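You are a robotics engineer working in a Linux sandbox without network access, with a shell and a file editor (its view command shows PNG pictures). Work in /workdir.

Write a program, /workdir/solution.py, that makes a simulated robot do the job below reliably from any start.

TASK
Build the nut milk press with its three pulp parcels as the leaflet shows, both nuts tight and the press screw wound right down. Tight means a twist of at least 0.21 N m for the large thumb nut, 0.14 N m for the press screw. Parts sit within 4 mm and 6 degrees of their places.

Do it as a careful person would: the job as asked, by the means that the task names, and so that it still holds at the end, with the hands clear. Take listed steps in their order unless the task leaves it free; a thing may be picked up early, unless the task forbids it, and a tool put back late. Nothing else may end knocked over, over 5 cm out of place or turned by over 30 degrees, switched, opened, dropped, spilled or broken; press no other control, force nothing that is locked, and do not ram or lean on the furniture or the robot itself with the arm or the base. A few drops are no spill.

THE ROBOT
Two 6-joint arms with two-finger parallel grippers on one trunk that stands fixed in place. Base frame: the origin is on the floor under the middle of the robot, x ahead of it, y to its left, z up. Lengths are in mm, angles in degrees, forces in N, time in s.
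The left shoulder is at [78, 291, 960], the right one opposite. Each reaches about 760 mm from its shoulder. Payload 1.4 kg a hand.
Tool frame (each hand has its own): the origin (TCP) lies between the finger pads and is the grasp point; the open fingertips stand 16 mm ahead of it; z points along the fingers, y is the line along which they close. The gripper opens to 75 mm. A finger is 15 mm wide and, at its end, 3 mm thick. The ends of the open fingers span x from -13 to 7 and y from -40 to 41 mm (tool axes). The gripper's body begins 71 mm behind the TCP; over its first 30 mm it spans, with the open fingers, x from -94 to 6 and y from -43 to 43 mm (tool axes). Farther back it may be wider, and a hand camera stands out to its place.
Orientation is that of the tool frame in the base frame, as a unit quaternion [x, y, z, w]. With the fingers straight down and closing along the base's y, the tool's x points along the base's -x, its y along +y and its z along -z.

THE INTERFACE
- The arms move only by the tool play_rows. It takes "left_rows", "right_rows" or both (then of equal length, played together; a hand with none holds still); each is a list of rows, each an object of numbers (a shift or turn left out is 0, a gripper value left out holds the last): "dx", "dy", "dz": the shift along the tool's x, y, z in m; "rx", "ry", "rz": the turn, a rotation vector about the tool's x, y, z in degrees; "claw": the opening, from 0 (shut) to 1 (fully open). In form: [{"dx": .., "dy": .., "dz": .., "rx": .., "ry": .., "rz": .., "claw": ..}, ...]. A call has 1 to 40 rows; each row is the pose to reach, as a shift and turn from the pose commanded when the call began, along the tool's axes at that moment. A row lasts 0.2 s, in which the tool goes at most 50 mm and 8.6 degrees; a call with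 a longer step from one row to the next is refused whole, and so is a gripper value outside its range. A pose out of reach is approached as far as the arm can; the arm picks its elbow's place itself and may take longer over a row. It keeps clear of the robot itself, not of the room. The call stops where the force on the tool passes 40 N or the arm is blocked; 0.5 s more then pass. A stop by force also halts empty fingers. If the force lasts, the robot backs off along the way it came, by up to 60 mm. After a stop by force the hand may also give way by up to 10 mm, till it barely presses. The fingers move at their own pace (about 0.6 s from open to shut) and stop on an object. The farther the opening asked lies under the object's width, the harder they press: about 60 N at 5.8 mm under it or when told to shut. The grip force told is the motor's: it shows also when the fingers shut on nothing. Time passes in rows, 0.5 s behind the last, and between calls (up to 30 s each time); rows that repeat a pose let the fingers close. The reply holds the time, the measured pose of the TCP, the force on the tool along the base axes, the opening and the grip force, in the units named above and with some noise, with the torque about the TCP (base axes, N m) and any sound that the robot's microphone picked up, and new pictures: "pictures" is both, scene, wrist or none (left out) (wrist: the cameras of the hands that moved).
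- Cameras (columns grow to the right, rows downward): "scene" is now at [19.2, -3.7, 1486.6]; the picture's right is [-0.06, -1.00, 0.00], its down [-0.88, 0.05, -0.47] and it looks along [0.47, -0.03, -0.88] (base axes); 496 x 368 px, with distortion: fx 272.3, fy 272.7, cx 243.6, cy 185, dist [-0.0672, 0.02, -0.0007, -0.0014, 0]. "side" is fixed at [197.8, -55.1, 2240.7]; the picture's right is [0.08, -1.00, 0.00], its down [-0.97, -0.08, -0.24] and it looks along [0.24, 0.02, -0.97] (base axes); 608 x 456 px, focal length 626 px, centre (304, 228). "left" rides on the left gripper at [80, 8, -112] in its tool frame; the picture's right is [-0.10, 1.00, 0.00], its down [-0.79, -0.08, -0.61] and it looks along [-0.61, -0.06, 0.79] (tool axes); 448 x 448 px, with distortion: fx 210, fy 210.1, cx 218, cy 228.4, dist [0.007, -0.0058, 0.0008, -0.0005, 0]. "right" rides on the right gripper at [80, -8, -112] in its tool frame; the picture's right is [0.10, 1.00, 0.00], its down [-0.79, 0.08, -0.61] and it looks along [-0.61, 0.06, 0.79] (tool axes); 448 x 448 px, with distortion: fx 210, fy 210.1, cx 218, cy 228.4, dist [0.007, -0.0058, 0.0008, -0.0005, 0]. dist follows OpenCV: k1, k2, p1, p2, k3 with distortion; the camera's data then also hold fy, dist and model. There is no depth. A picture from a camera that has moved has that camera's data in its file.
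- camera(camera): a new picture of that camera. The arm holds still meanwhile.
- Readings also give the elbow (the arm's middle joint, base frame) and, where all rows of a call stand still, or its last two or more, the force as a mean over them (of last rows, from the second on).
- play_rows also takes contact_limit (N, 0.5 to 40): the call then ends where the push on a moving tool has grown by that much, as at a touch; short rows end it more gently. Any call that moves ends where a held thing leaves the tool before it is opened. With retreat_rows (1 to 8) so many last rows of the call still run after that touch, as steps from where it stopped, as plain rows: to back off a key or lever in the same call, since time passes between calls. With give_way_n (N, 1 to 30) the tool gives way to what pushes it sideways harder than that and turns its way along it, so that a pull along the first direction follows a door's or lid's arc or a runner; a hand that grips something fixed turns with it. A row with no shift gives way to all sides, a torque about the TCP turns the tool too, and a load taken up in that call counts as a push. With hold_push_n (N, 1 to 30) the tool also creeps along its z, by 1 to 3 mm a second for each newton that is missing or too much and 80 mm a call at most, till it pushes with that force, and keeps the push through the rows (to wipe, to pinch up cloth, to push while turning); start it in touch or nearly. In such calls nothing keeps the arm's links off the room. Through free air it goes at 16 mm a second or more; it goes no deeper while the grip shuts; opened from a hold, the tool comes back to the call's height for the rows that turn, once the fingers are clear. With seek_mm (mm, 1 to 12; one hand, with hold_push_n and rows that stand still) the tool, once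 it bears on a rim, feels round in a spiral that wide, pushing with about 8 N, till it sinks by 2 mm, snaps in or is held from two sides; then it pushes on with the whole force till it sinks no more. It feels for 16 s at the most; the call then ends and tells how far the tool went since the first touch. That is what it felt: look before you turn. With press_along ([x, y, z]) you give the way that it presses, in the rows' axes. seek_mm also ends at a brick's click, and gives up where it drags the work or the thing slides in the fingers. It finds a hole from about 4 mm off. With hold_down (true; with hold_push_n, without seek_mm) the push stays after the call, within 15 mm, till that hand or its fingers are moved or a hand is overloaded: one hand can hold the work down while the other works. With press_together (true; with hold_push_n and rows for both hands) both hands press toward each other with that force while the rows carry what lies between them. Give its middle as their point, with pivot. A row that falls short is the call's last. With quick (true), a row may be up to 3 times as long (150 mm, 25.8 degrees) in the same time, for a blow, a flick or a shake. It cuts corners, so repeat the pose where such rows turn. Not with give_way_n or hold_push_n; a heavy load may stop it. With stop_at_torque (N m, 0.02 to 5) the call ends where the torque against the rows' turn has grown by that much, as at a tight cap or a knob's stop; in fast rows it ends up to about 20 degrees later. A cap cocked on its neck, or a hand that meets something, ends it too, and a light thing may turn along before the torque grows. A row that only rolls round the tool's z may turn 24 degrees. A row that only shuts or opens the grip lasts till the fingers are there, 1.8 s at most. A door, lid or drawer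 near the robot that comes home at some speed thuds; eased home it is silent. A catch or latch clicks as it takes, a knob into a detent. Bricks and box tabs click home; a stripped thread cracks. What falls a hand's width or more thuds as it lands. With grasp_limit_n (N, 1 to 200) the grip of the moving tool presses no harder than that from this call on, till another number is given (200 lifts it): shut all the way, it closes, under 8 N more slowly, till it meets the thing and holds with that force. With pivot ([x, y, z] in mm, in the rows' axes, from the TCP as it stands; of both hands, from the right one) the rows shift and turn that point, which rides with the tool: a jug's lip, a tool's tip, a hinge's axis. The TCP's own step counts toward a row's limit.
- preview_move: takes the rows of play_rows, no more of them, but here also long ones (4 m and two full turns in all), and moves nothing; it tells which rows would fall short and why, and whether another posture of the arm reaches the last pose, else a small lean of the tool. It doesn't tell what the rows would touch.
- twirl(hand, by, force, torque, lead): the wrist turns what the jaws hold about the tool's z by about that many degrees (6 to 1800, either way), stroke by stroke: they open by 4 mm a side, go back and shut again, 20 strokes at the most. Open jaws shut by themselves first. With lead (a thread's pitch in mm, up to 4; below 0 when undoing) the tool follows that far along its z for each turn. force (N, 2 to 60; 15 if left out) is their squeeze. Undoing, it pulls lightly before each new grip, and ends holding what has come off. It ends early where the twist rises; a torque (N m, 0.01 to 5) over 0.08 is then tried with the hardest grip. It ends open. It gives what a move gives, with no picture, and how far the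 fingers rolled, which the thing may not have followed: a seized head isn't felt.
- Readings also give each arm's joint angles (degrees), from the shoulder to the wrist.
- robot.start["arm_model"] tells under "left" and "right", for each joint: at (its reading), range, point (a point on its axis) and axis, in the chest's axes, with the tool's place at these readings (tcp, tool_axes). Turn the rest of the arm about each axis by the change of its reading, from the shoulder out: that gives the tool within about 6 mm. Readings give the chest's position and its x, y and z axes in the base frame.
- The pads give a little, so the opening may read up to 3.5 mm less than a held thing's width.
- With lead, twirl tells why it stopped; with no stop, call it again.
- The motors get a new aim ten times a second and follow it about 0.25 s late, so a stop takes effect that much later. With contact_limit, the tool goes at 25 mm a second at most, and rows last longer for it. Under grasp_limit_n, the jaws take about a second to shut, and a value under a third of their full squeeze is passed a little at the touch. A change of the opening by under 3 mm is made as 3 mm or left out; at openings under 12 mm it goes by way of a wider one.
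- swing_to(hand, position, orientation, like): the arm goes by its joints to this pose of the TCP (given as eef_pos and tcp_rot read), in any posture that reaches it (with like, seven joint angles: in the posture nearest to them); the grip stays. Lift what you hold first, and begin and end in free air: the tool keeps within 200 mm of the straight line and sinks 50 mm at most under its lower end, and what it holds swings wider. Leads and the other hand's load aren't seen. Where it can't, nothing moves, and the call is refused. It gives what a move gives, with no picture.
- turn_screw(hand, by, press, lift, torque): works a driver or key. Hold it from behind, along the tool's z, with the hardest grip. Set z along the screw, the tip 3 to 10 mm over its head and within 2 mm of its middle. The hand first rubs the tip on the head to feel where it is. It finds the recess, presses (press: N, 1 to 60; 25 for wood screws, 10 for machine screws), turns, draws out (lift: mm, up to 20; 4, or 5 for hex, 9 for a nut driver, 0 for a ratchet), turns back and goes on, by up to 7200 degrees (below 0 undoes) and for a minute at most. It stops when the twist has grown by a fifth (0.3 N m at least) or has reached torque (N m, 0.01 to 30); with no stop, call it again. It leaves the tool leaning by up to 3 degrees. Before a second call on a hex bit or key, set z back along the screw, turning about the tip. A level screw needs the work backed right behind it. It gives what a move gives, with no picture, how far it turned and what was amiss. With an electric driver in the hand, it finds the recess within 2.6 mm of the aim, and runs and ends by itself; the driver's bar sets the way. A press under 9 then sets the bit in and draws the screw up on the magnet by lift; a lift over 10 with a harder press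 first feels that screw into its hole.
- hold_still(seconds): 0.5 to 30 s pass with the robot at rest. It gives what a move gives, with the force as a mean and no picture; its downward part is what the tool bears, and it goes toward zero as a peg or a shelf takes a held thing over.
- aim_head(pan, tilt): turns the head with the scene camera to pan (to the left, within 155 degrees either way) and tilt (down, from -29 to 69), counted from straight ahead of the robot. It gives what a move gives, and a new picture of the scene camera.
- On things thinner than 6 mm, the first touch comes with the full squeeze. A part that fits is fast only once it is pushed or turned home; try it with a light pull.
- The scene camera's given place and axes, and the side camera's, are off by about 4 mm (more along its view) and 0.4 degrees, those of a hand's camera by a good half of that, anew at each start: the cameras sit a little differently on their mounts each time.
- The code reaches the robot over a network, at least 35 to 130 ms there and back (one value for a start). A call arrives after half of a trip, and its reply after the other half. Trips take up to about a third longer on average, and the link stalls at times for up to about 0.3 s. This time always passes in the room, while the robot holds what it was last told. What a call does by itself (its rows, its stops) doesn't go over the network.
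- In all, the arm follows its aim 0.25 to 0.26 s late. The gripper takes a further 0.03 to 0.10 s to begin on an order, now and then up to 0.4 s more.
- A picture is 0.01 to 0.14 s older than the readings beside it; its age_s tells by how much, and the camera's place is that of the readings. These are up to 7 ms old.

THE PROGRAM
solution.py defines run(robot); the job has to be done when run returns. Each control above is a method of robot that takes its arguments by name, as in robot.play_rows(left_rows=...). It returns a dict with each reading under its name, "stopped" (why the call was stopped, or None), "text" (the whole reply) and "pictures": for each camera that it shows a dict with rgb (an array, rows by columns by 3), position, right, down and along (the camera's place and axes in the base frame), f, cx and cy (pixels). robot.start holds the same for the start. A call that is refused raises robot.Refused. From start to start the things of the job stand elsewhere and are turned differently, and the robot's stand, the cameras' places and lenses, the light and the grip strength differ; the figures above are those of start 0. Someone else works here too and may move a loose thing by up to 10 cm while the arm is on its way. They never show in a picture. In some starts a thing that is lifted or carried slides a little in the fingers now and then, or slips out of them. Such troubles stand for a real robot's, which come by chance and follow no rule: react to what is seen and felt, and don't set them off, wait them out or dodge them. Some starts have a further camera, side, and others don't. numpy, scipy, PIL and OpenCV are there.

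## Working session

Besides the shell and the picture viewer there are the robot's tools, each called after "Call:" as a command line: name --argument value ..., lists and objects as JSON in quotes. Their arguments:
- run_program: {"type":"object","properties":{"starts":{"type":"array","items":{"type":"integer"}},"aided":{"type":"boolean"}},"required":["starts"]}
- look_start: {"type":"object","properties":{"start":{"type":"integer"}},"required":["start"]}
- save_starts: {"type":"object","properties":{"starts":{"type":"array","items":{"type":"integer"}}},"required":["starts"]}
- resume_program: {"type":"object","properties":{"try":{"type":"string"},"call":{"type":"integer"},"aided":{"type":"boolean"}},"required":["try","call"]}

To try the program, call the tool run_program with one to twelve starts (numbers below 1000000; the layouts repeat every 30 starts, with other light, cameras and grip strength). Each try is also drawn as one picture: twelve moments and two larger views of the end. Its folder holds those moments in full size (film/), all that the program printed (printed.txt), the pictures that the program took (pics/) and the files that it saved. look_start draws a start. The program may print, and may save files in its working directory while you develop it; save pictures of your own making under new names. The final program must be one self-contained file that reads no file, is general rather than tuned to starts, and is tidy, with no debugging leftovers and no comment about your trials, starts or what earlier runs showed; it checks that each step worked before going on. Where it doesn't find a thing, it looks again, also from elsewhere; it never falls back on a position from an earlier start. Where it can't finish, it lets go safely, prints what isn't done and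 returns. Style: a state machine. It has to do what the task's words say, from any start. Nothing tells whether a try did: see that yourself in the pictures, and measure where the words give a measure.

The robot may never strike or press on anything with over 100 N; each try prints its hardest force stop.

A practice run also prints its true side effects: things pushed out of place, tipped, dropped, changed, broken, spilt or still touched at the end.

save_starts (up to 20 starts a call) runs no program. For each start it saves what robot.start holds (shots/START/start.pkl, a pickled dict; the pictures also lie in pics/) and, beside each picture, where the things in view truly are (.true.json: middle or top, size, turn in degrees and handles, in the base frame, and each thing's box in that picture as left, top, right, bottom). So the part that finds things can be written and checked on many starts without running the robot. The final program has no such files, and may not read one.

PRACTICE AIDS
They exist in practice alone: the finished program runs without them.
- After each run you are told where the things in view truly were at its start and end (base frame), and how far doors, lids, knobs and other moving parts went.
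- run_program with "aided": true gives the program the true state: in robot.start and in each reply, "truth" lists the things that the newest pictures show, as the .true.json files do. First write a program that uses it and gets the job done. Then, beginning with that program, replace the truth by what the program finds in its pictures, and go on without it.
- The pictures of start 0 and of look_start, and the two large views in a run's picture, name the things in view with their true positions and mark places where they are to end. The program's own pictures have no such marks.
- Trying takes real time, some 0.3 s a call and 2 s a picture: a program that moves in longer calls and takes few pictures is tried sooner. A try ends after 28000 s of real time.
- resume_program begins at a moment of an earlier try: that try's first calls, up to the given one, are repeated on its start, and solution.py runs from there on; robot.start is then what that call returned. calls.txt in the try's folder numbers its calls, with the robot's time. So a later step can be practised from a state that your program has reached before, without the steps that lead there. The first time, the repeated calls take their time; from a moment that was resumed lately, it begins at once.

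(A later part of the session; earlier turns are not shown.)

View /workdir/w/a.png

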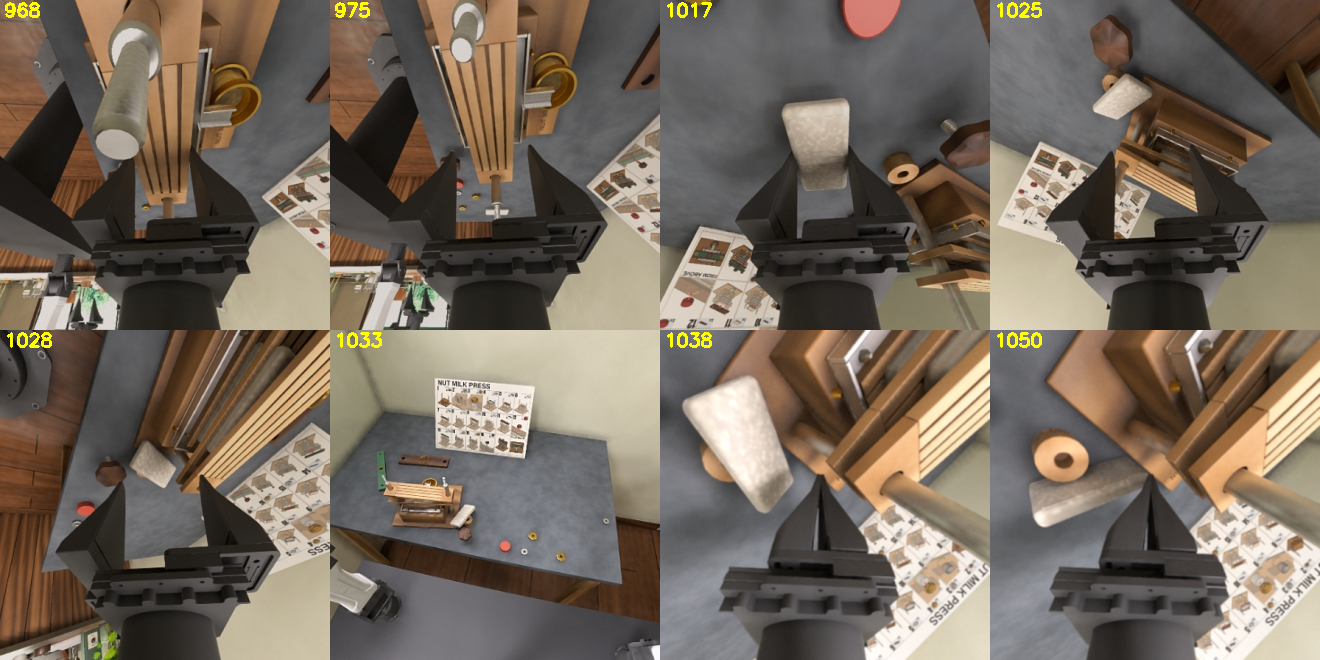

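```bash
cd /workdir; cmp solution.py w/solution_035.py && echo same; wc -l src/*; cat src/j_job.py
```

```text
same
   107 src/a_geometry.py
    69 src/b_kinematics.py
   221 src/c_shapes.py
   150 src/d_view.py
   173 src/d_wfind.py
   236 src/e_world.py
   277 src/f_arm.py
   240 src/g_plan.py
   436 src/h_skills.py
   262 src/i_haul.py
    85 src/i_litter.py
   455 src/j_job.py
  2711 total


# ------------------------------------------------------------------ the job

def leaning(kind, angle):
    """Tips a part about its lower edge on the side of negative y; about the opposite edge for an angle below zero."""
    edge = flat(0, -np.sign(angle) * SHAPES[kind].corners[:, 1].max())
    return edge @ pose(rot('x', angle), 0) @ inv(edge)


class Step:
    """A step of the leaflet: the part, its seat on the base, and the edges (height, tolerance) it has to pass."""

    def __init__(self, kind, x, y, z, edges, clear=0.0, lean=0.0, beyond=0.0, draw=0.0, thread=0.0, torque=0.0):
        self.kind, self.seat = kind, flat(x, y, z)
        self.clear = clear                         # it is first brought so much farther from the plinth
        self.lean, self.beyond = lean, beyond      # it goes in near edge first, aimed so far beyond its seat,
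        self.draw = draw                           # and is drawn so far toward the robot, up against its guide
        self.thread, self.torque = thread, torque  # it is wound down by so much, and tightened till the wrist reads this twist
        self.edges = [(height - z, tolerance) for height, tolerance in edges]
        self.rise = self.edges[0][0] + 18
        self.thing, self.fits, self.heights = None, 0, []

    def seats(self, arm, base):
        """The poses in which the part may be let go."""
        if self.thread:
            return [about(arm, base @ self.seat, -STROKE / 2)]
        away = np.sign(base[0, 1])
        T = base @ self.seat @ flat(0, away * self.beyond) @ leaning(self.kind, away * self.lean)
        return [T] if self.kind == 'pan' else turns(self.kind, T)

    def suits(self, grasp):
        """A threaded part is held upright, and the pan so that the camera sees past it."""
        blind = self.kind == 'pan' and (grasp.T @ camera_mount(1))[1, 3] > 20
        return grasp.hold.final and not blind and not (self.thread and grasp.tilt)


STROKE, NEARLY_DOWN = 180.0, 4.5
OVER_POSTS = [(STUD_Z, 1.2), (SHOULDER_Z, 0.4)]
ON_STUDS = [(STUD_Z, 0.4)]
GUIDED = ('cup', 'sieve', 'pan')        # these may get caught on the rim or pins round their seat
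PLAIN = ('parcel', 'block')             # these show too few edges for a lean to be seen
SLACK = {'parcel': 2.5, 'block': 3.8}   # how far from its seat a part may be seen to lie


def leaflet():
    return [Step('cup', 0, RING_Y, 14, [(19.4, 0.6)], clear=16, lean=7, beyond=4.5, draw=8),
            Step('sieve', 0, RING_Y, 38, [(50, 0.5)], clear=8),
            Step('pan', 0, POST_Y, 68, [(74, 0.6)], lean=4, beyond=4, draw=7),
            Step('short rack', 0, POST_Y, 72, [(77, 0.6)], lean=10, beyond=3, draw=5),
            Step('parcel', 0, POST_Y, 82, [(83, 0.6)], lean=10, beyond=1.8),
            Step('rack', 0, POST_Y, 98, OVER_POSTS),
            Step('parcel', 0, POST_Y, 106, [(107, 0.6)]),
            Step('rack', 0, POST_Y, 122, OVER_POSTS),
            Step('parcel', 0, POST_Y, 130, [(131, 0.6)]),
            Step('board', 0, POST_Y, 146, OVER_POSTS),
            Step('block', 0, POST_Y, 157.5, [(162, 0.5)]),
            Step('bar', 0, POST_Y, 178, ON_STUDS),
            Step('collar', -POST_X, POST_Y, 192, ON_STUDS),
            Step('collar', POST_X, POST_Y, 192, ON_STUDS),
            Step('nut', -POST_X, POST_Y, 200, ON_STUDS, thread=7, torque=0.55),
            Step('nut', POST_X, POST_Y, 200, ON_STUDS, thread=7, torque=0.55),
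            Step('screw', 0, POST_Y, 173.5, [(192, 0.4)], thread=12, torque=0.48)]


class Job(Hands):
    """The state machine: each state is a method that returns the next one."""

    def __init__(self, robot):
        super().__init__(robot)
        self.steps, self.done = leaflet(), 0
        self.tries = self.troubles = self.moves = self.pulls = 0
        self.aimed_at = self.haul = None

    @property
    def step(self):
        return self.steps[self.done]

    def seat(self):
        """Where the held part is to go, by the newest sight of the base."""
        return self.world.base.T @ self.aimed_at

    def run(self, state):
        while state:
            trace(state)
            try:
                state = state()
            except (Trouble, self.robot.Refused) as trouble:
                note('Trouble:', trouble)
                self.troubles += 1
                state = self.recover
            self.tries += 1
            if state and (self.troubles > 9 or self.tries > 90):
                state = self.give_up

    def wake(self):
        for arm in self.arms:
            arm.jump(inverse(arm.root, arm.station(230, arm.q[0] * arm.side, 1030, 10)))
        return self.survey

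    def survey(self):
        self.overview()
        self.scan(self.right, 14)
        self.scan(self.left)
        self.world.trim_table()
        return self.search

    def loose(self, kind):
        return [thing for thing in self.world.known if thing.kind == kind and not thing.fitted]

    def final_grasps(self, step, base, obstacles):
        """The grasps with which the left arm can set the step's part on the base, as {grasp: (cost, seat)}."""
        grasps, rise = filter(step.suits, GRASPS[step.kind]), 21 if step.thread else step.rise
        return options(self.left, obstacles, grasps, step.seats(self.left, base), rise, snug=True)

    def shift(self, thing, wanted, kept=()):
        """Moves a part to a free spot, or at least draws it nearer."""
        if thing.kind in RESTS and tilt_of(thing.place) > 45:
            move = choose_righting(self.world, self.arms, thing)
        else:
            move = choose_move(self.world, self.arms, thing, wanted, kept)
        if move:
            _, arm, grasp, start, end = move
            trace('   shift', thing.kind, arm.name, _, 'tilt', grasp.tilt, grasp.hold.x, grasp.hold.y, thing.place[:2, 3], yaw_of(thing.place), end[:2, 3], yaw_of(end))
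            if not thing.arm:
                self.pick(arm, thing, grasp, start)
            self.put(arm, end)
        return bool(move)

    def later_grasps(self, kind, base):
        """The grasps that will serve for such a part when its turn comes."""
        empty = Obstacles(self.world, self.world.things, [(self.world.base.shape, base)])
        return self.final_grasps([step for step in self.steps if step.kind == kind][-1], base, empty)

    def set_aside(self, things, sweep, base):
        """Moves one of these things off the outlines of the sweep."""
        for thing in sorted(things, key=lambda thing: -np.linalg.norm(thing.T[:3, 3] - self.left.root)):
            if thing.kind not in ('screw', 'holder') and self.shift(thing, self.later_grasps(thing.kind, base), sweep):
                return True
        return False

    def draw_nearer(self, thing):
        """Drags a part that no hand can take, or first clears the way for that."""
        if takeable(self.arms, Obstacles(self.world, [thing]), thing.kind, thing.T):
            return False
        drag = choose_drag(self.world, self.arms, thing)
        if drag:
            arm, hook, shift, poses, blocking = drag
            if not self.set_aside(blocking, [thing.shape.footprint(T) for T in poses], self.world.base.T):
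                self.draw_in(thing, arm, hook, shift)
        return bool(drag)

    def place_base(self):
        site, base = Site(self.world, self.left), self.world.base
        if not self.haul or any(thing.kind == 'holder' for thing in site.in_the_way(self.haul)):
            self.haul = site.plan(toll=3 * max(0, self.pulls - 4))
        steps = self.haul
        trace('   base', base.T[:2, 3], yaw_of(base.T), site.reach, np.abs([post_at(base.T, post) - site.root for post in (0, 1)]))
        if not steps:
            return self.fetch
        things = list(site.in_the_way(steps))
        trace('   plan', ''.join(str(post) for post, _ in steps), steps[-1][1][:2, 3], yaw_of(steps[-1][1]), [thing.kind for thing in things])
        margin = Shape().box(0, 244, 200, 0, 1)
        if not (self.set_aside(things, [margin.footprint(T) for _, T in steps], steps[-1][1]) or any(map(self.draw_nearer, things))):
            tolerated = next(things[:n] for n in range(len(things) + 1) if site.clear_part(steps, things[:n]))
            self.haul, self.pulls = None, self.pulls + 1
            self.pull(site.clear_part(steps, tolerated), tolerated)
        return self.place_base

    def choose_grasp(self, things, lean=0):
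        """The grasps that serve for the step, and the cheapest way to take one of these things: cost, thing, grasp, pose."""
        step, arm = self.step, self.left
        finals = self.final_grasps(step, self.world.base.T, Obstacles(self.world, [thing for thing in things if thing.fitted]))
        if not finals:
            raise Trouble(f'no grasp for setting the {step.kind} in')
        plans = []
        for thing in things:
            starts = turns(step.kind, upright(thing) @ leaning(step.kind, lean))
            plans += [(cost + finals[grasp][0] - grasp.cost, thing, grasp, start) for grasp, (cost, start) in
                      options(arm, Obstacles(self.world, [thing]), finals, starts, HOVER, thing.fitted).items()]
        plan = min(plans, key=lambda plan: plan[0], default=None)
        if plan:
            self.aimed_at = inv(self.world.base.T) @ finals[plan[2]][1]
        return finals, plan

    def fetch(self):
        """Gets the next part into the left hand."""
        step, things = self.step, self.loose(self.step.kind)
        if step.thing and step.thing.fitted:
            return self.wind if step.thread else self.revisit
        if not things:
            return self.search
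        finals, plan = self.choose_grasp(things)
        best = min(cost for cost, _ in finals.values())
        trace('   fetch', step.kind, 'best', best, 'plan', plan and plan[0])
        if not plan or plan[0] > best + 20 + 20 * self.moves:
            self.moves += 1
            things.sort(key=lambda thing: np.linalg.norm(thing.T[:3, 3] - self.left.root))
            if any(self.shift(thing, finals) for thing in things):
                return self.fetch
        if not plan:
            if any(map(self.draw_nearer, things)):
                return self.fetch
            raise Trouble(f'no way to take the {step.kind}')
        trace('   take', 'tilt', plan[2].tilt, plan[2].hold.x, plan[2].hold.y, plan[3][:2, 3], yaw_of(plan[3]))
        self.pick(self.left, *plan[1:])
        return self.fit

    def revisit(self, anyway=False):
        """Has another look at a part that was left on the press, and takes it up again unless it sits after all."""
        thing, arm = self.step.thing, self.left
        plan = next(filter(None, (self.choose_grasp([thing], lean)[1] for lean in (0, 4, -4, 7, -7, 10, -10))), None)
        if not plan:
            self.travel(arm, raised(about(arm, self.world.base.T @ self.step.seat, 25 * (self.troubles % 3 - 1)) @ tool((0, 0, 0), 0, 15), 110), 75)
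            if self.sits(0.6):
                return self.advance
            raise Trouble(f'no way to take the {thing.kind} off the press')
        grasp, start = plan[2:]
        thing.T = thing.T @ flat(0, 0, 0, yaw_of(start) - yaw_of(thing.T))
        hold = inv(upright(thing)) @ start @ grasp.T
        self.travel(arm, raised(start @ grasp.T, HOVER), grasp.opening)
        if self.sits(0.3) and not anyway:
            return self.advance
        self.take(arm, thing, grasp, upright(thing) @ hold)
        return self.fit

    def step_back(self):
        """The part underneath may be why this one doesn't fit: sets this one aside, and that one in afresh."""
        self.shift(self.left.held, {})
        self.done -= 1
        return self.revisit(anyway=True)

    def fit(self):
        """Sets the held part on the press."""
        step, arm, thing = self.step, self.left, self.left.held
        step.fits += 1
        if step.fits == 3 and self.done and self.steps[self.done - 1].draw:
            return self.step_back
        self.travel(arm, arm.reachable(shifted(self.seat() @ inv(thing.T), self.world.base.T[:3, :3] @ (0, -step.clear, step.rise))))
        self.inspect(arm, 4)
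        for lip, tolerance in step.edges:
            self.thread(arm, self.seat, lip, lip - step.thread, tolerance, step.draw)
        if lip - step.thread > 8:
            arm.follow(arm.line(raised(self.seat() @ inv(thing.T), -5), 0.2))
            self.inspect(arm, 0.5)
            trace('   down', untwist(inv(self.seat()) @ thing.place))
        step.thing, thing.fitted = thing, True
        if step.thread:
            self.centre(thing.place[2, 3] - 1)
            arm.held, step.heights = None, []
            self.let_go()
            return self.wind
        self.release(arm, HOVER, self.world.base.T @ step.seat)
        return self.check

    def sits(self, leeway=0.0):
        """Whether the step's part lies in its place. It is fitted to a new picture lying flat, and also tipped and raised."""
        thing, view = self.step.thing, self.inspect(self.left, 1)
        seat, (length, _, tall) = raised(self.world.base.T @ self.step.seat, 0.5), thing.shape.size
        tips, lying = thing.kind in GUIDED, levelled(thing.T, seat)
        fit = self.world.best_fit(view, thing, [lying, pose(lying[:3, :3], seat[:3, 3])], (3, 3, 0.05, 0.02, 0.02, 3))
        trace('   lies', *fit[:2], (inv(seat) @ fit[2])[:2, 3], 'let go', (inv(seat) @ thing.T)[:3, 3])
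        if thing.kind not in PLAIN:
            leans = [(0, 0)] + [(side * 8, 0) for side in (-1, 1) if tips] + [(0, side * min(8, 450 / length)) for side in (-1, 1)]
            starts = [lying @ flat(0, 0, tall + rise) @ twist(np.array([0, 0, 0, *lean, 0.0])) @ flat(0, 0, -tall)
                      for lean in leans for rise in (0, 5)]
            free = self.world.best_fit(view, thing, starts + [thing.T] * tips, (3, 3, 3, 4 if tips else 0.05, 4, 3))
            sunk = free[2][2, 3] < seat[2, 3] - 1.5
            if free[1] > fit[1] + (0.2 if sunk else 0.05 if tips else 0.1):
                fit = free
            trace('   free', *free[:2], (inv(seat) @ free[2])[:3, 3], tilt_of(free[2]), fit is free)
        let_go, found = inv(seat) @ thing.T, inv(seat) @ fit[2]
        self.adopt(fit)
        turn = wrap(yaw_of(found), thing.shape.period) if thing.shape.period >= 180 else 0
        aside = min(np.hypot(*found[:2, 3]), np.hypot(*(3 * found + let_go)[:2, 3]) / 4)
        if aside > SLACK.get(thing.kind, 3.2) + leeway or abs(found[2, 3]) > 3 or abs(turn) > 4 or tips and tilt_of(found) > max(2.6, 180 / length):
            return False
        self.world.put(thing, levelled(thing.T, seat), (1, 1, 0.5, 0.2, 0.2, 1))
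        return True

    def adopt(self, fit):
        """Takes a fit for the pose of the step's part. After a poor one the part counts as lost."""
        quality, _, T = fit
        if quality < 0.55:
            self.step.thing.lost, self.step.thing.fallen = True, self.troubles > 0
            raise Trouble(f'the {self.step.kind} is not seen on the press')
        self.world.put(self.step.thing, T, (1, 1, 0.7, 0.3, 0.3, 1))

    def height(self):
        """Sees how far above its seat the threaded part is."""
        thing, view = self.step.thing, self.inspect(self.left, 1)
        seat = self.world.base.T @ self.step.seat
        starts = [flat(*seat[:2, 3], thing.T[2, 3] + rise, yaw) for rise in (-4, 0, 4) for yaw in range(0, int(thing.shape.period) or 1, 15)]
        fit = self.world.best_fit(view, thing, starts, (0.8, 0.8, 3, 0.8, 0.8, 8))
        trace('   lies', *fit[:2], (inv(seat) @ fit[2])[:3, 3])
        self.adopt(fit)
        self.centre(thing.T[2, 3])
        return thing.T[2, 3] - seat[2, 3]

    def centre(self, height):
        """Takes the threaded part to be upright on its axis, at this height."""
        thing = self.step.thing
        self.world.put(thing, flat(*(self.world.base.T @ self.step.seat)[:2, 3], height, yaw_of(thing.place)), (0.5, 0.5, 1.5, 1, 1, 3))

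    def regrip(self, roll, squeeze):
        """Takes the threaded part with the hand turned by roll; tells how far above its seat it is."""
        arm, thing = self.left, self.step.thing
        grasp = GRASPS[thing.kind][0]
        if gap(arm.pose, thing.T @ grasp.T)[0] < 12:
            self.turn(arm, thing, roll, free=True)
        else:
            self.travel(arm, arm.reachable(raised(about(arm, thing.T, roll) @ grasp.T, 24)), grasp.opening + 4)
            self.inspect(arm, 4)
            arm.follow(arm.line(about(arm, thing.T, roll) @ grasp.T, 0.15), free=True)
        height = self.height()
        arm.trim(about(arm, thing.T, roll) @ grasp.T, 1.5)
        arm.relax()
        arm.grip(0, grasp_limit_n=squeeze)
        if abs(arm.opening - grasp.hold.width - 1) > 6:
            raise Trouble(f'the jaws missed the {thing.kind}')
        return height

    def let_go(self):
        self.left.relax()
        self.left.grip(GRASPS[self.step.kind][0].opening + 4)

    def twist_felt(self):
        return self.left.reply['left_wrist_torque'][2]

    def wind(self):
        """Gives the threaded part half a turn with a light grip."""
        heights = self.step.heights
        heights.append(self.regrip(-STROKE / 2, 15))
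        stop = 0.15 if heights[-1] < NEARLY_DOWN else 0.6
        binds = self.turn(self.left, self.step.thing, STROKE / 2, 1.5, stop_at_torque=stop) or self.twist_felt() > 0.27
        stalled = len(heights) > 4 and heights[-1] > heights[-5] - 0.8
        self.let_go()
        if heights[-1] < 3.5:
            return self.tighten if binds or stalled else self.wind
        return self.unwind if stalled else self.wind

    def unwind(self):
        """Turns a part back that has made no headway, so that its thread may catch afresh."""
        self.regrip(STROKE / 2, 30)
        self.turn(self.left, self.step.thing, -STROKE / 2, -1)
        self.let_go()
        self.step.heights = []
        return self.wind

    def tighten(self):
        """Turns on in short steps with a hard grip till the wrist feels the twist."""
        step, arm = self.step, self.left
        self.regrip(-60, 60)
        for end in range(-54, 80, 6):
            self.turn(arm, step.thing, end, 0.0, 0.4)
            if self.twist_felt() > step.torque:
                self.let_go()
                arm.follow(arm.line(arm.reachable(raised(arm.pose, 30))))
                return self.check
        self.let_go()
        return self.tighten

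    def check(self):
        """Goes on if the part that was let go sits in its place; else it is fetched again."""
        if not (self.height() < NEARLY_DOWN + 1.5 if self.step.thread else self.sits()):
            raise Trouble(f'the {self.step.kind} does not sit')
        return self.advance

    def advance(self):
        note(f'Step {self.done + 1} done: {self.step.kind}')
        self.done += 1
        self.tries = self.troubles = self.moves = 0
        self.left.shunned, self.right.shunned = [], []
        return self.fetch if self.done < len(self.steps) else self.finish

    def finish(self):
        self.back_off(self.left)
        for arm in self.arms:
            self.park(arm)
        note('The press is built.')

    def search(self):
        """Looks for what is missing, with the head and then with the hands' cameras from further places."""
        looks = [lambda: self.overview(), lambda: self.overview(-18), lambda: self.overview(40), lambda: self.scan(self.left, -16),
                 lambda: self.scan(self.right), lambda: self.scan(self.left, 16), lambda: self.scan(self.right, 32)]
        for look in looks:
            if any(self.world.missing(kind) for kind in LOOKS if kind != 'holder'):
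                look()
        trace('   missing', [kind for kind in LOOKS if self.world.missing(kind)])
        if self.world.missing('holder') and not self.world.missing('screw'):
            self.world.add('holder', self.world.of_kind('screw')[0].T, 1)
        for thing in self.world.things:
            thing.lost &= not thing.fitted
            thing.fallen = thing.lost and thing.kind in PARTS
            if thing.fallen and self.troubles < 3:
                raise Trouble(f'the {thing.kind} does not lie on the table')
        if self.world.missing('base') or not (self.loose(self.step.kind) or self.step.thing and self.step.thing.fitted):
            raise Trouble(f'the {"base" if self.world.missing("base") else self.step.kind} is nowhere to be seen')
        return self.fetch if self.done else self.place_base

    def write_off(self, arm):
        """Notes that the held thing has fallen: onto its seat if it was over that, else to somewhere on the table."""
        thing, place, seat = arm.held, arm.held.place, self.world.base.T @ self.step.seat
        arm.held, thing.fitted = None, thing.kind == self.step.kind and np.linalg.norm(place[:2, 3] - seat[:2, 3]) < 25
        self.world.put(thing, flat(*place[:2, 3], seat[2, 3] if thing.fitted else TABLE, yaw_of(place)), LYING)
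        thing.lost = thing.fallen = not thing.fitted
        if thing.fitted:
            self.step.thing = thing

    def clear_hands(self):
        """Takes the hands clear and sets down what they still hold."""
        for arm in self.arms:
            arm.relax(rows=2)
            if arm.held and abs(arm.opening - arm.grasp.hold.width + 1) > 5:
                self.write_off(arm)
            if not arm.held and arm.squeeze > 3:
                arm.grip(arm.opening + 16)
            self.back_off(arm)
            if arm.held:
                arm.held.fitted = False
                if not self.shift(arm.held, {}):
                    raise Trouble(f'no place to set the {arm.held.kind} down')

    def recover(self):
        if self.errand:
            self.errand[0].shunned.append(self.errand[1])
        self.haul = self.errand = None
        unsure = [base for base in self.world.of_kind('base') if (base.quality or 1) < 0.55]
        self.clear_hands()
        if self.done == len(self.steps):
            return self.finish
        if any(thing.fallen for thing in self.world.things):
            return self.salvage
        self.overview(also=unsure)
        return self.search if all(arm.calibrated for arm in self.arms) else self.survey

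    def salvage(self):
        """Finds out how a fallen part lies, and moves it unless it stands level on the table."""
        thing = next(thing for thing in self.world.things if thing.fallen)
        thing.fallen = False
        self.locate(thing, 20 * (self.troubles % 3 - 1), 0.15 if self.troubles < 2 else 0.1)
        if not thing.lost and thing.askew:
            thing.fallen = self.shift(thing, self.later_grasps(thing.kind, self.world.base.T))
        self.errand = None
        return self.recover

    def give_up(self):
        with suppress(Trouble, self.robot.Refused):
            self.clear_hands()
        for arm in self.arms:
            with suppress(Trouble, self.robot.Refused):
                if arm.held:
                    self.lay_down(arm)
                self.park(arm)
        note('Not done:', ', '.join(step.kind for step in self.steps[self.done:]) or 'taking the hands back')
```

```bash
cd /workdir; cat src/h_skills.py
```

```text
# ------------------------------------------------------------------ looking, picking and placing

HOVER = 40.0
SURELY_IN = 4.2                         # a small part that has sunk so far no longer rests on top
THREADED = ('nut', 'screw')
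SMALL = ('collar',) + THREADED          # these would fall off if let go on top of their stud or hole
SURVEY = [(230, -8, 985, 0, 0), (440, -30, 1030, 22, 0), (260, -40, 985, 0, 20),
          (440, 0, 1030, 22, -15), (230, 35, 985, 0, -20), (440, 32, 1030, 22, 15)]


def note(*words):
    print(*words, flush=True)


def about(arm, T, roll):
    """The upright pose at T's place that is turned clockwise by roll from the arm's heading."""
    return flat(*T[:3, 3], bearing(T[:3, 3] - arm.root) - roll)


def upright(thing):
    """The level pose that is nearest to a thing's, at the height where it is gripped."""
    hold = PARTS[thing.kind].holds[0]
    point = flat(0, hold.y, (hold.low + hold.high) / 2)
    return flat(*(thing.T @ point)[:3, 3], yaw_of(thing.T)) @ inv(point)


class Hands:
    """What the two arms can do with the things in the world."""

    def __init__(self, robot):
        self.robot, self.world = robot, World()
        self.left, self.right = self.arms = [Arm(robot, self.world, name) for name in ('left', 'right')]
        self.left.both = self.right.both = self.arms
        self.drag = 10.0               # the force that it takes to slide the base
        self.errand = None             # the arm that was last sent somewhere, and the pose it was sent to

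    def go(self, arm, goal, opening):
        """Takes an arm round the things on the table to the joint angles goal."""
        if arm.adrift:
            self.back_off(arm)
        if arm.adrift or within_limits(arm.q, 5):
            with suppress(self.robot.Refused):
                arm.jump(arm.q)
        width = max(arm.opening, opening or 0)
        corners = route(arm, Obstacles(self.world), goal, width)
        if not corners:
            self.back_off(arm, width)
            corners = route(arm, Obstacles(self.world), goal, width)
        if not corners:
            raise Trouble(f'no way for the {arm.name} arm')
        arm.follow(arm.pace(corners), opening, free=True)

    def park(self, arm):
        rest = inverse(arm.root, arm.station(230, 75, 1030, 10))
        if np.abs(arm.q - rest).max() > 6:
            self.go(arm, rest, 75)

    def travel(self, arm, T, opening=None):
        self.errand, goal = (arm, T), arm.solve(T)
        if goal is None:
            raise Trouble(f'out of the {arm.name} arm\'s reach')
        self.park(self.right if arm is self.left else self.left)
        self.go(arm, goal, opening)

    def back_off(self, arm, width=0):
        """Takes the hand up until it is clear, drawing it in where the arm is too short for that."""
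        obstacles = Obstacles(self.world)
        for _ in range(10):
            if obstacles.allow(arm, arm.q, max(arm.opening, width), ROOMY, arm.held):
                break
            try:
                goals = arm.line(arm.reachable(raised(arm.pose, 24)), 0.3)
            except Trouble:
                goals = arm.pace([arm.q, np.clip(arm.q - (0, 3, 0, 0, 0, 0), JOINT_LOW + 2, JOINT_HIGH - 2)], 0.3)
            arm.follow(goals)

    def head_view(self, pan=12):
        for arm in self.arms:
            self.park(arm)
        return View(self.robot.aim_head(pan=pan, tilt=55)['pictures']['scene'])

    def overview(self, pan=12, also=()):
        """Checks with the head's camera where the loose things lie, and looks for those that are missing."""
        view = self.head_view(pan)
        unsure = [thing for thing in self.world.known if not (thing.fitted or thing.askew or thing.kind in ('base', 'holder'))] + list(also)
        self.world.search(view, True, unsure)
        for thing in unsure:
            thing.lost &= not self.world.vacant(thing.kind, thing.T)

    def scan(self, arm, turn=0):
        """Looks over the arm's side of the table; this also calibrates the arm."""
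        views, obstacles = [], Obstacles(self.world)
        for reach, heading, height, tilt, roll in SURVEY:
            q = inverse(arm.root, arm.station(reach, heading + turn, height, tilt, roll))
            if obstacles.allow(arm, q, 75, ROOMY):
                self.travel(arm, arm.true_pose(q), 75)
                views.append(arm.view())
        if not arm.calibrated:
            arm.find_mount(views)
        for view in views:
            self.world.search(arm.take_in(view))

    def look_over(self, spot, turn):
        """Takes pictures of a spot from two sides."""
        arm, obstacles, views = min(self.arms, key=lambda arm: np.linalg.norm(spot - arm.root)), Obstacles(self.world), []
        for roll in (turn - 45, turn + 45):
            poses = (tool(spot, bearing(spot - arm.root), tilt, roll) @ flat(0, 0, -back) for back in (130, 180, 240, 300) for tilt in (10, 25, 40, 0, 55))
            T = next((T for T in poses if (q := arm.solve(T, 2)) is not None and obstacles.allow(arm, q, 75, ROOMY)), None)
            if T is not None:
                self.travel(arm, T, 75)
                views.append(arm.look())
        return views

    def spots_to_search(self, thing):
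        """Where a lost thing was last, and then where the head's camera shows something like it."""
        yield thing.T[:3, 3]
        chart = Chart(self.head_view(), self.world.table)
        for _, T in chart.strangers(thing.kind, 0, self.world.table, self.world)[:3] if chart.usable else ():
            yield T[:3, 3]

    def locate(self, thing, turn, least):
        """Looks for a part that may lie anyhow. It stays lost unless a fit has at least this merit."""
        thing.lost, merit, T = True, least, None
        for spot in self.spots_to_search(thing):
            found = find_fallen(self.world, self.look_over(spot, turn), thing, spot)
            merit, T = max([(merit, T)] + found, key=lambda fit: fit[0])
            trace('   sought', thing.kind, 'call', self.robot.calls, spot, *[x for m, U in sorted(found, key=lambda fit: -fit[0])[:1] for x in (m, U[:3, 3], tilt_of(U))])
            if merit > 0.25:
                break
        if T is not None and not (thing.fitted and gap(T, thing.T)[0] < 8):
            thing.fitted = False
            self.world.put(thing, T, LOOSE / 2)
            if not thing.askew:
                self.world.move(thing, levelled(T, flat(0, 0, TABLE)), 2)

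    def confirm(self, arm, thing):
        """Makes sure from close by that the thing is where it is believed to be, unless another one hides it."""
        self.world.doubt([thing], LYING * [1.5, 1.5, 1, 1, 1, 1.0 * bool(thing.shape.period)])
        view = arm.look()
        before, quality = thing.T, thing.quality
        self.world.search(view, doubted=[] if thing.askew else [thing])
        trace('   confirm', thing.kind, quality, thing.lost, gap(before, thing.T)[0])
        if thing.lost and quality is not None:
            match, _, T = self.world.best_fit(view, thing, [thing.T], LYING * [5, 5, 0.5, 1, 1, 3])
            trace('   refit', match, gap(before, T)[0])
            if match > max(0.7, quality + 0.03):
                self.world.found(thing.kind, T, [thing], 4)
        thing.lost &= quality is not None and quality < 0.57
        if thing.lost or gap(before, thing.T)[0] > 15:
            raise Trouble(f'the {thing.kind} has been moved')
        if thing.T is not before:
            arm.look()

    def widest(self, arm, thing, grasp, T):
        """The widest opening, up to the grasp's own, at which the fingers are clear of the other things at the pose T."""
        obstacles, least = Obstacles(self.world, [thing]), grasp.hold.width + 10
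        return next((width for width in np.arange(grasp.opening, least, -3) if obstacles.allow(arm, arm.q, width, T=T)), least)

    def pick(self, arm, thing, grasp, start):
        """Takes a thing up from the table."""
        self.world.put(thing, start, LOOSE / 2 if thing.askew else LYING * 1.5)
        self.travel(arm, raised(start @ grasp.T, HOVER), grasp.opening)
        thing.fallen = True
        self.confirm(arm, thing)
        self.take(arm, thing, grasp, thing.T @ grasp.T)
        thing.fallen = False

    def take(self, arm, thing, grasp, target):
        """Goes down from above to the pose target, grips the thing and lifts it."""
        above, opening = raised(target, grasp.hold.high - grasp.hold.low + 6), self.widest(arm, thing, grasp, target)
        arm.follow(arm.line(above), opening, free=True)
        arm.trim(above, 2.5)
        arm.follow(arm.line(target, 0.15))
        arm.trim(target, 1.5)
        trace('   at grasp', untwist(inv(target) @ arm.pose))
        if arm.pose[2, 3] - target[2, 3] > grasp.hold.high - grasp.hold.low - 2:
            raise Trouble(f'the fingers do not get down beside the {thing.kind}')
        arm.relax()
        arm.grip(0, grasp_limit_n=PARTS[thing.kind].squeeze)
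        trace('   closed', arm.opening, arm.squeeze)
        if abs(arm.opening - grasp.hold.width + 1) > 5:
            arm.grip(opening)
            raise Trouble(f'the jaws missed the {thing.kind}')
        T = inv(arm.pose) @ thing.T
        T = twist(np.r_[0, 0, 0, -untwist(T @ grasp.T)[3:] * (1, 0, bool(thing.shape.period))]) @ T
        T[1, 3] -= apply(T, np.array([grasp.hold.x, grasp.hold.y, (grasp.hold.low + grasp.hold.high) / 2]))[1]
        self.world.put(thing, T, [1.0, 1.0, 0.8, 1, 1, 1], arm)
        arm.held, arm.grasp = thing, grasp
        arm.follow(arm.line(arm.reachable(raised(arm.pose, HOVER))))
        if thing.fitted:
            thing.fitted = False
            self.back_off(arm)
        self.inspect(arm)
        trace('   lifted', thing.quality, untwist(inv(T) @ thing.T), 'z', thing.place[2, 3] - TABLE)

    def inspect(self, arm, shift=0.0):
        """Takes a picture at rest. The held thing may have slid in the fingers, and the press by about shift on the table."""
        arm.relax()
        view, held = arm.view(), arm.held
        if held:
            self.world.doubt([held], (0.5, 0.1, 0.5, 0.15, 0.6, 0.15), np.eye(4))
        self.follow_base(arm, view, shift, 0.7 * bool(shift), 0.55 * bool(shift))
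        if held:
            self.follow_slide(arm, view)
        return view

    def follow_base(self, arm, view, shift, good, least):
        """Takes in the view, allowing for ever larger shifts of the press till the base's fit is good."""
        for doubt in (shift, 6, 15):
            self.world.doubt(self.world.press, LYING * [doubt, doubt, 1, 1, 1, doubt / 4])
            arm.take_in(view)
            quality = self.world.base.quality or 0
            if quality >= good:
                break
        if quality < least:
            raise Trouble('the base is not where it was')

    def follow_slide(self, arm, view):
        """Fits the held thing afresh, slid or turned in the fingers, and takes that pose if it is clearly closer."""
        thing = arm.held
        kept = self.world.best_fit(view, thing, [thing.place], np.full(6, 0.3))
        slides = [(0, 0, 0), (0, 7, 0), (5, 7, 0), (-5, 7, 0), (0, -5, 0), (0, 0, 10), (0, 0, -10)]
        slides += [(0, 0, side * turn) for side in (-1, 1) for turn in (20, 28, 36, 44) if kept[0] < 0.55]
        starts = [arm.pose @ pose(rot('y', turn), (x, 0, z + 8)) @ flat(0, 0, -8) @ thing.T for x, z, turn in slides]
        _, closeness, T = self.world.best_fit(view, thing, starts, (2.5, 2.5, 2.5, 2, 2, 1))
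        trace('     held', *kept[:2], _, closeness, untwist(inv(arm.pose) @ T @ inv(thing.T)))
        sunk = T[2, 3] < kept[2][2, 3] - 2
        if closeness > kept[1] + (0.07 if sunk else 0.13):
            self.world.put(thing, inv(arm.pose) @ T, (1.5, 1.5, 1.5, 1.5, 1.5, 1), arm)
            arm.take_in(view)

    def release(self, arm, rise, ground):
        """Lets the held thing go onto the level surface that passes through the pose ground."""
        thing, grasp = arm.held, arm.grasp
        opening = self.widest(arm, thing, grasp, arm.pose)
        self.world.put(thing, levelled(thing.place, ground), np.full(6, 1.2))
        arm.held = None
        arm.relax()
        arm.grip(opening)
        arm.follow(arm.line(arm.reachable(raised(arm.pose, 12)), 0.2))
        arm.follow(arm.line(arm.reachable(raised(arm.pose, rise - 12))), grasp.opening)

    def lay_down(self, arm):
        """Lowers the held thing right where it is till it rests on something, and lets it go."""
        height = np.inf
        while arm.pose[2, 3] < height - 3:
            height = arm.pose[2, 3]
            arm.follow(arm.line(arm.reachable(raised(arm.pose, -10)), 0.2))
        self.release(arm, HOVER, arm.held.place)

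    def put(self, arm, target):
        """Sets the held thing down on the table: level if the arm can manage that, else with the hand as for gripping it."""
        thing = arm.held

        def over(height):
            poses = [arm.reachable(raised(target @ inv(thing.T), z)) for z in (height, 0, HOVER)]
            if all(arm.solve(T) is not None for T in poses):
                return poses[0]
            T = raised(target @ arm.grasp.T, height)
            sag = height + target[2, 3] - apply(T @ thing.T, thing.shape.corners)[:, 2].min()
            return arm.reachable(raised(T, max(sag, 0) * (height > 0)))

        self.travel(arm, over(HOVER))
        self.inspect(arm)
        arm.follow(arm.line(over(6)), free=True)
        arm.follow(arm.line(over(-6), 0.15))
        trace('   put', untwist(inv(target) @ thing.place))
        self.release(arm, HOVER, target)
        arm.look()
        self.world.put(thing, levelled(thing.T, target), LYING * 1.5)

    def motions(self, arm):
        """How the held thing's origin and heading change with one degree of each joint."""
        _, points, axes = chain(arm.root, arm.q)
        return np.vstack([np.radians(np.cross(axes, arm.held.place[:3, 3] - points)).T, axes[:, 2]])

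    def align(self, arm, target, tolerance):
        """Trims the wrist until lowering the shoulder alone would land the held thing on the target; tells what is left."""
        oblong = arm.held.shape.period >= 180
        joints = [1, 3, 4, 5] if oblong else [1, 3, 4]
        for _ in range(8):
            place, J, change = arm.held.place, self.motions(arm), np.zeros(6)
            miss = np.r_[target[:3, 3] - place[:3, 3], wrap(yaw_of(target) - yaw_of(place))]
            change[joints] = np.linalg.solve(J[:len(joints), joints], miss[:len(joints)])
            change[1] = 0
            wrist = J @ change
            left = np.hypot(*wrist[:2]) + abs(np.radians(wrist[3])) * arm.held.shape.size[0] / 2 * oblong
            if left < tolerance:
                break
            arm.pulse(change)
        trace('     align', left)
        return left

    def land(self, arm, target, tolerance, depth, draw):
        """Lowers the held thing through the pose target() and on by depth, drawing it in half way; tells how deep it got."""
        thing = arm.held
        arm.follow(arm.line(raised(target() @ inv(thing.T), 5), 0.25), free=True)
        for _ in range(2):
            self.inspect(arm, 0.5)
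            trace('   hover', thing.quality, self.world.base.quality, untwist(inv(target()) @ thing.place))
            if self.align(arm, target(), tolerance) > 3:
                return -np.inf
        J, height = self.motions(arm), thing.place[2, 3] - target()[2, 3]
        down, inward = np.eye(6)[1] / -J[2, 1], np.eye(6)[3] / np.hypot(*J[:2, 3])
        path = [(share * (height + depth / 2), 0) for share in (0.15, 0.4, 0.7, 1)]
        path += [(height + depth / 2, share * draw) for share in (0.3, 0.7, 1, 1) if draw]
        path += [(height + share * depth, draw) for share in (0.75, 1)]
        arm.follow([arm.q + down * sunk + inward * drawn for sunk, drawn in path])
        trace('   lowered', untwist(inv(target()) @ thing.place))
        self.inspect(arm, 0.5)
        half = thing.shape.corners.max(0) * (1, 1, 0)
        heights = apply(inv(target()) @ thing.place, np.clip(thing.shape.corners, -half, half))[:, 2]
        trace('   seen', thing.quality, untwist(inv(target()) @ thing.place), 'proud', heights.max())
        return -heights.max()

    def thread(self, arm, seat, lip, room, tolerance, draw):
        """Gets the held thing past an edge lip above the pose seat(), with room to sink in; aims a little aside when it catches."""
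        small = arm.held.kind in SMALL
        for attempt in range(12 if small else 9):
            spread = 0.7 * np.sqrt(attempt) if small else 0.45 * np.sqrt(max(0, attempt - 1))
            aside = rot('z', 137 * attempt)[:, 0] * spread + (0, 0, lip)
            depth = self.land(arm, lambda: shifted(seat(), aside), tolerance, min(room, 8) + 3.5, draw)
            if depth > (SURELY_IN if small else min(0.4 * room, 3)) or room < 2:
                return
            if arm.held.kind in THREADED and depth > 1.2 and self.bites(arm):
                return
        raise Trouble(f'the {arm.held.kind} does not go in')

    def bites(self, arm):
        """Gives the held part a quarter turn, and tells whether its thread then holds it against a light pull."""
        start = self.roll_of(arm, arm.held)
        self.turn(arm, arm.held, start + 90, 1.5)
        arm.relax()
        low = arm.pose
        arm.follow(arm.line(arm.reachable(raised(low, 8)), 0.15))
        trace('   bites', arm.pose[2, 3] - low[2, 3], arm.reply['left_force'])
        if arm.pose[2, 3] - low[2, 3] > 2.8:
            self.turn(arm, arm.held, start)
            return False
        arm.relax()
        return True

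    def roll_of(self, arm, thing):
        """How far the hand that is round a threaded part is turned clockwise from the arm's heading."""
        return wrap(bearing(thing.place[:3, 3] - arm.root) - yaw_of(arm.pose @ inv(GRASPS[thing.kind][0].T)))

    def turn(self, arm, thing, end, sink=0.0, speed=1.0, **options):
        """Rolls the hand round a threaded part's axis up to the angle end; tells whether a rising twist stopped it."""
        start = self.roll_of(arm, thing)
        poses = [about(arm, raised(thing.place, -sink * share), start + (end - start) * share) @ GRASPS[thing.kind][0].T
                 for share in np.linspace(0, 1, int(abs(end - start) / 10) + 2)]
        goals = [arm.solve(arm.reachable(T)) for T in poses]
        if any(q is None for q in goals):
            raise Trouble(f'the {arm.name} arm can\'t turn the {thing.kind} there')
        try:
            arm.follow(arm.pace([arm.q] + goals, speed), **options)
        except Trouble:
            if 'torque' not in (arm.reply['stopped'] or ''):
                raise
        trace('     turned', start, self.roll_of(arm, thing), bool(arm.reply['stopped']), 'lag', arm.aim - arm.q, arm.reply['left_force'], arm.reply['left_wrist_torque'], arm.opening, arm.squeeze)
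        return bool(arm.reply['stopped'])

    def pull(self, steps, tolerated):
        """Takes the base by a post and draws it on, planning anew as it goes, for as long as that post serves."""
        arm, base, post = self.left, self.world.base, steps[0][0]
        style = choose_post_grip(self.world, arm, post, first_leg(steps))

        def grip():
            return post_grip(arm, post_at(base.T, post), *style)

        def standoff(T):
            back, obstacles = -rot('z', bearing(T[:3, 2]))[:, 0], Obstacles(self.world)
            poses = [shifted(T, back * far + (0, 0, up)) for far, up in ((50, 10), (50, 22), (35, 40), (25, 60), (0, 115))]
            poses = [U for U in poses if arm.solve(U, 1) is not None] or poses[-1:]
            return next((U for U in poses[:-1] if obstacles.allow(arm, arm.solve(U), 56, ROOMY)), poses[-1])

        self.travel(arm, standoff(grip()), 56)
        self.follow_base(arm, arm.view(), 3, 0.5, 0.4)
        arm.follow(arm.line(shifted(grip(), grip()[:3, 2] * (4, 4, 0)), 0.3), free=True)
        arm.relax()
        arm.grip(0, grasp_limit_n=45)
        trace('   post', post, *style, base.quality, arm.opening)
        site = Site(self.world, arm)
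        for _ in range(30 * (8 < arm.opening < 18)):
            if not self.tug(post, site.next_shift(steps), style):
                break
            site = Site(self.world, arm)
            steps = site.clear_part(site.plan(post), tolerated)
            if not steps or steps[0][0] != post:
                break
        arm.grip(56)
        arm.follow(arm.line(standoff(arm.pose)))
        self.overview(also=[] if (base.quality or 0) > 0.5 else [base])

    def tug(self, post, shift, style):
        """Draws the held post a short way, leaning into the base's friction; tells whether the grip is still good."""
        arm, base = self.left, self.world.base
        start, way = planar(arm.pose)[0], shift / abs(shift)
        goals = [arm.solve(post_grip(arm, start + shift * share, *style)) for share in (0, 0.1, 0.3, 0.5, 0.7, 0.9, 1, 1)]
        if any(q is None for q in goals) or not Obstacles(self.world, self.world.press).allow(arm, goals[-1], 14):
            return False
        force = np.array([way.real, way.imag, 0]) * self.drag
        arm.send([aim + arm.push(force, q) for aim, q in zip(arm.lead(goals)[0], goals)])
        tipped = arm.pose[2, 3] - TABLE - style[0]
        arm.relax(rows=2)
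        arm.relax()
        before = post_at(base.T, post)
        guess = dragged(base.T, POSTS[post], planar(arm.pose)[0] - start)[-1]
        self.world.move(base, guess, 5)
        arm.look()
        moved, slip = (post_at(base.T, post) - before) / way, post_at(base.T, post) - planar(arm.pose)[0]
        trace('     tug', self.drag, np.round(shift), np.round(moved), 'up', tipped, 'slip', np.round(slip), base.quality, untwist(inv(guess) @ base.T)[[0, 1, 5]], base.T[:2, 3], yaw_of(base.T))
        self.drag = np.clip(self.drag + np.clip(0.12 * (abs(shift) - moved.real), -3, 3), 2, 16)
        outward = (slip * np.exp(-1j * np.radians(bearing(arm.pose[:2, 2])))).real
        return tipped < 12 and outward < 7 and abs(slip) < 16 and (base.quality or 0) > 0.4

    def draw_in(self, thing, arm, hook, shift):
        """Lays the shut fingers behind a far part and draws it along the table."""
        local = inv(thing.T) @ hook
        self.back_off(arm)
        arm.grip(0, grasp_limit_n=20)
        self.travel(arm, raised(hook, 30))
        self.confirm(arm, thing)
        hook = arm.reachable(thing.T @ local)
        arm.follow(arm.line(hook, 0.2))
        trace('   hooked', thing.T[:2, 3], yaw_of(thing.T), arm.pose[:3, 3] - hook[:3, 3], arm.q, 'tip', apply(local, np.array([-3, 0, 14.0])), 180 - tilt_of(hook))
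        goals = [arm.q] * 4 + arm.line(shifted(hook, shift), 0.2)
        force = shift / np.linalg.norm(shift) * 2 - (0, 0, 3.5)
        arm.send([aim + arm.push(force, q) for aim, q in zip(arm.lead(goals)[0], goals)])
        trace('   drawn', shift, arm.pose[:3, 3] - hook[:3, 3])
        arm.relax()
        arm.follow(arm.line(arm.reachable(raised(arm.pose, 35))))
        self.overview()
        trace('   now at', thing.lost, thing.T[:2, 3], yaw_of(thing.T))
```

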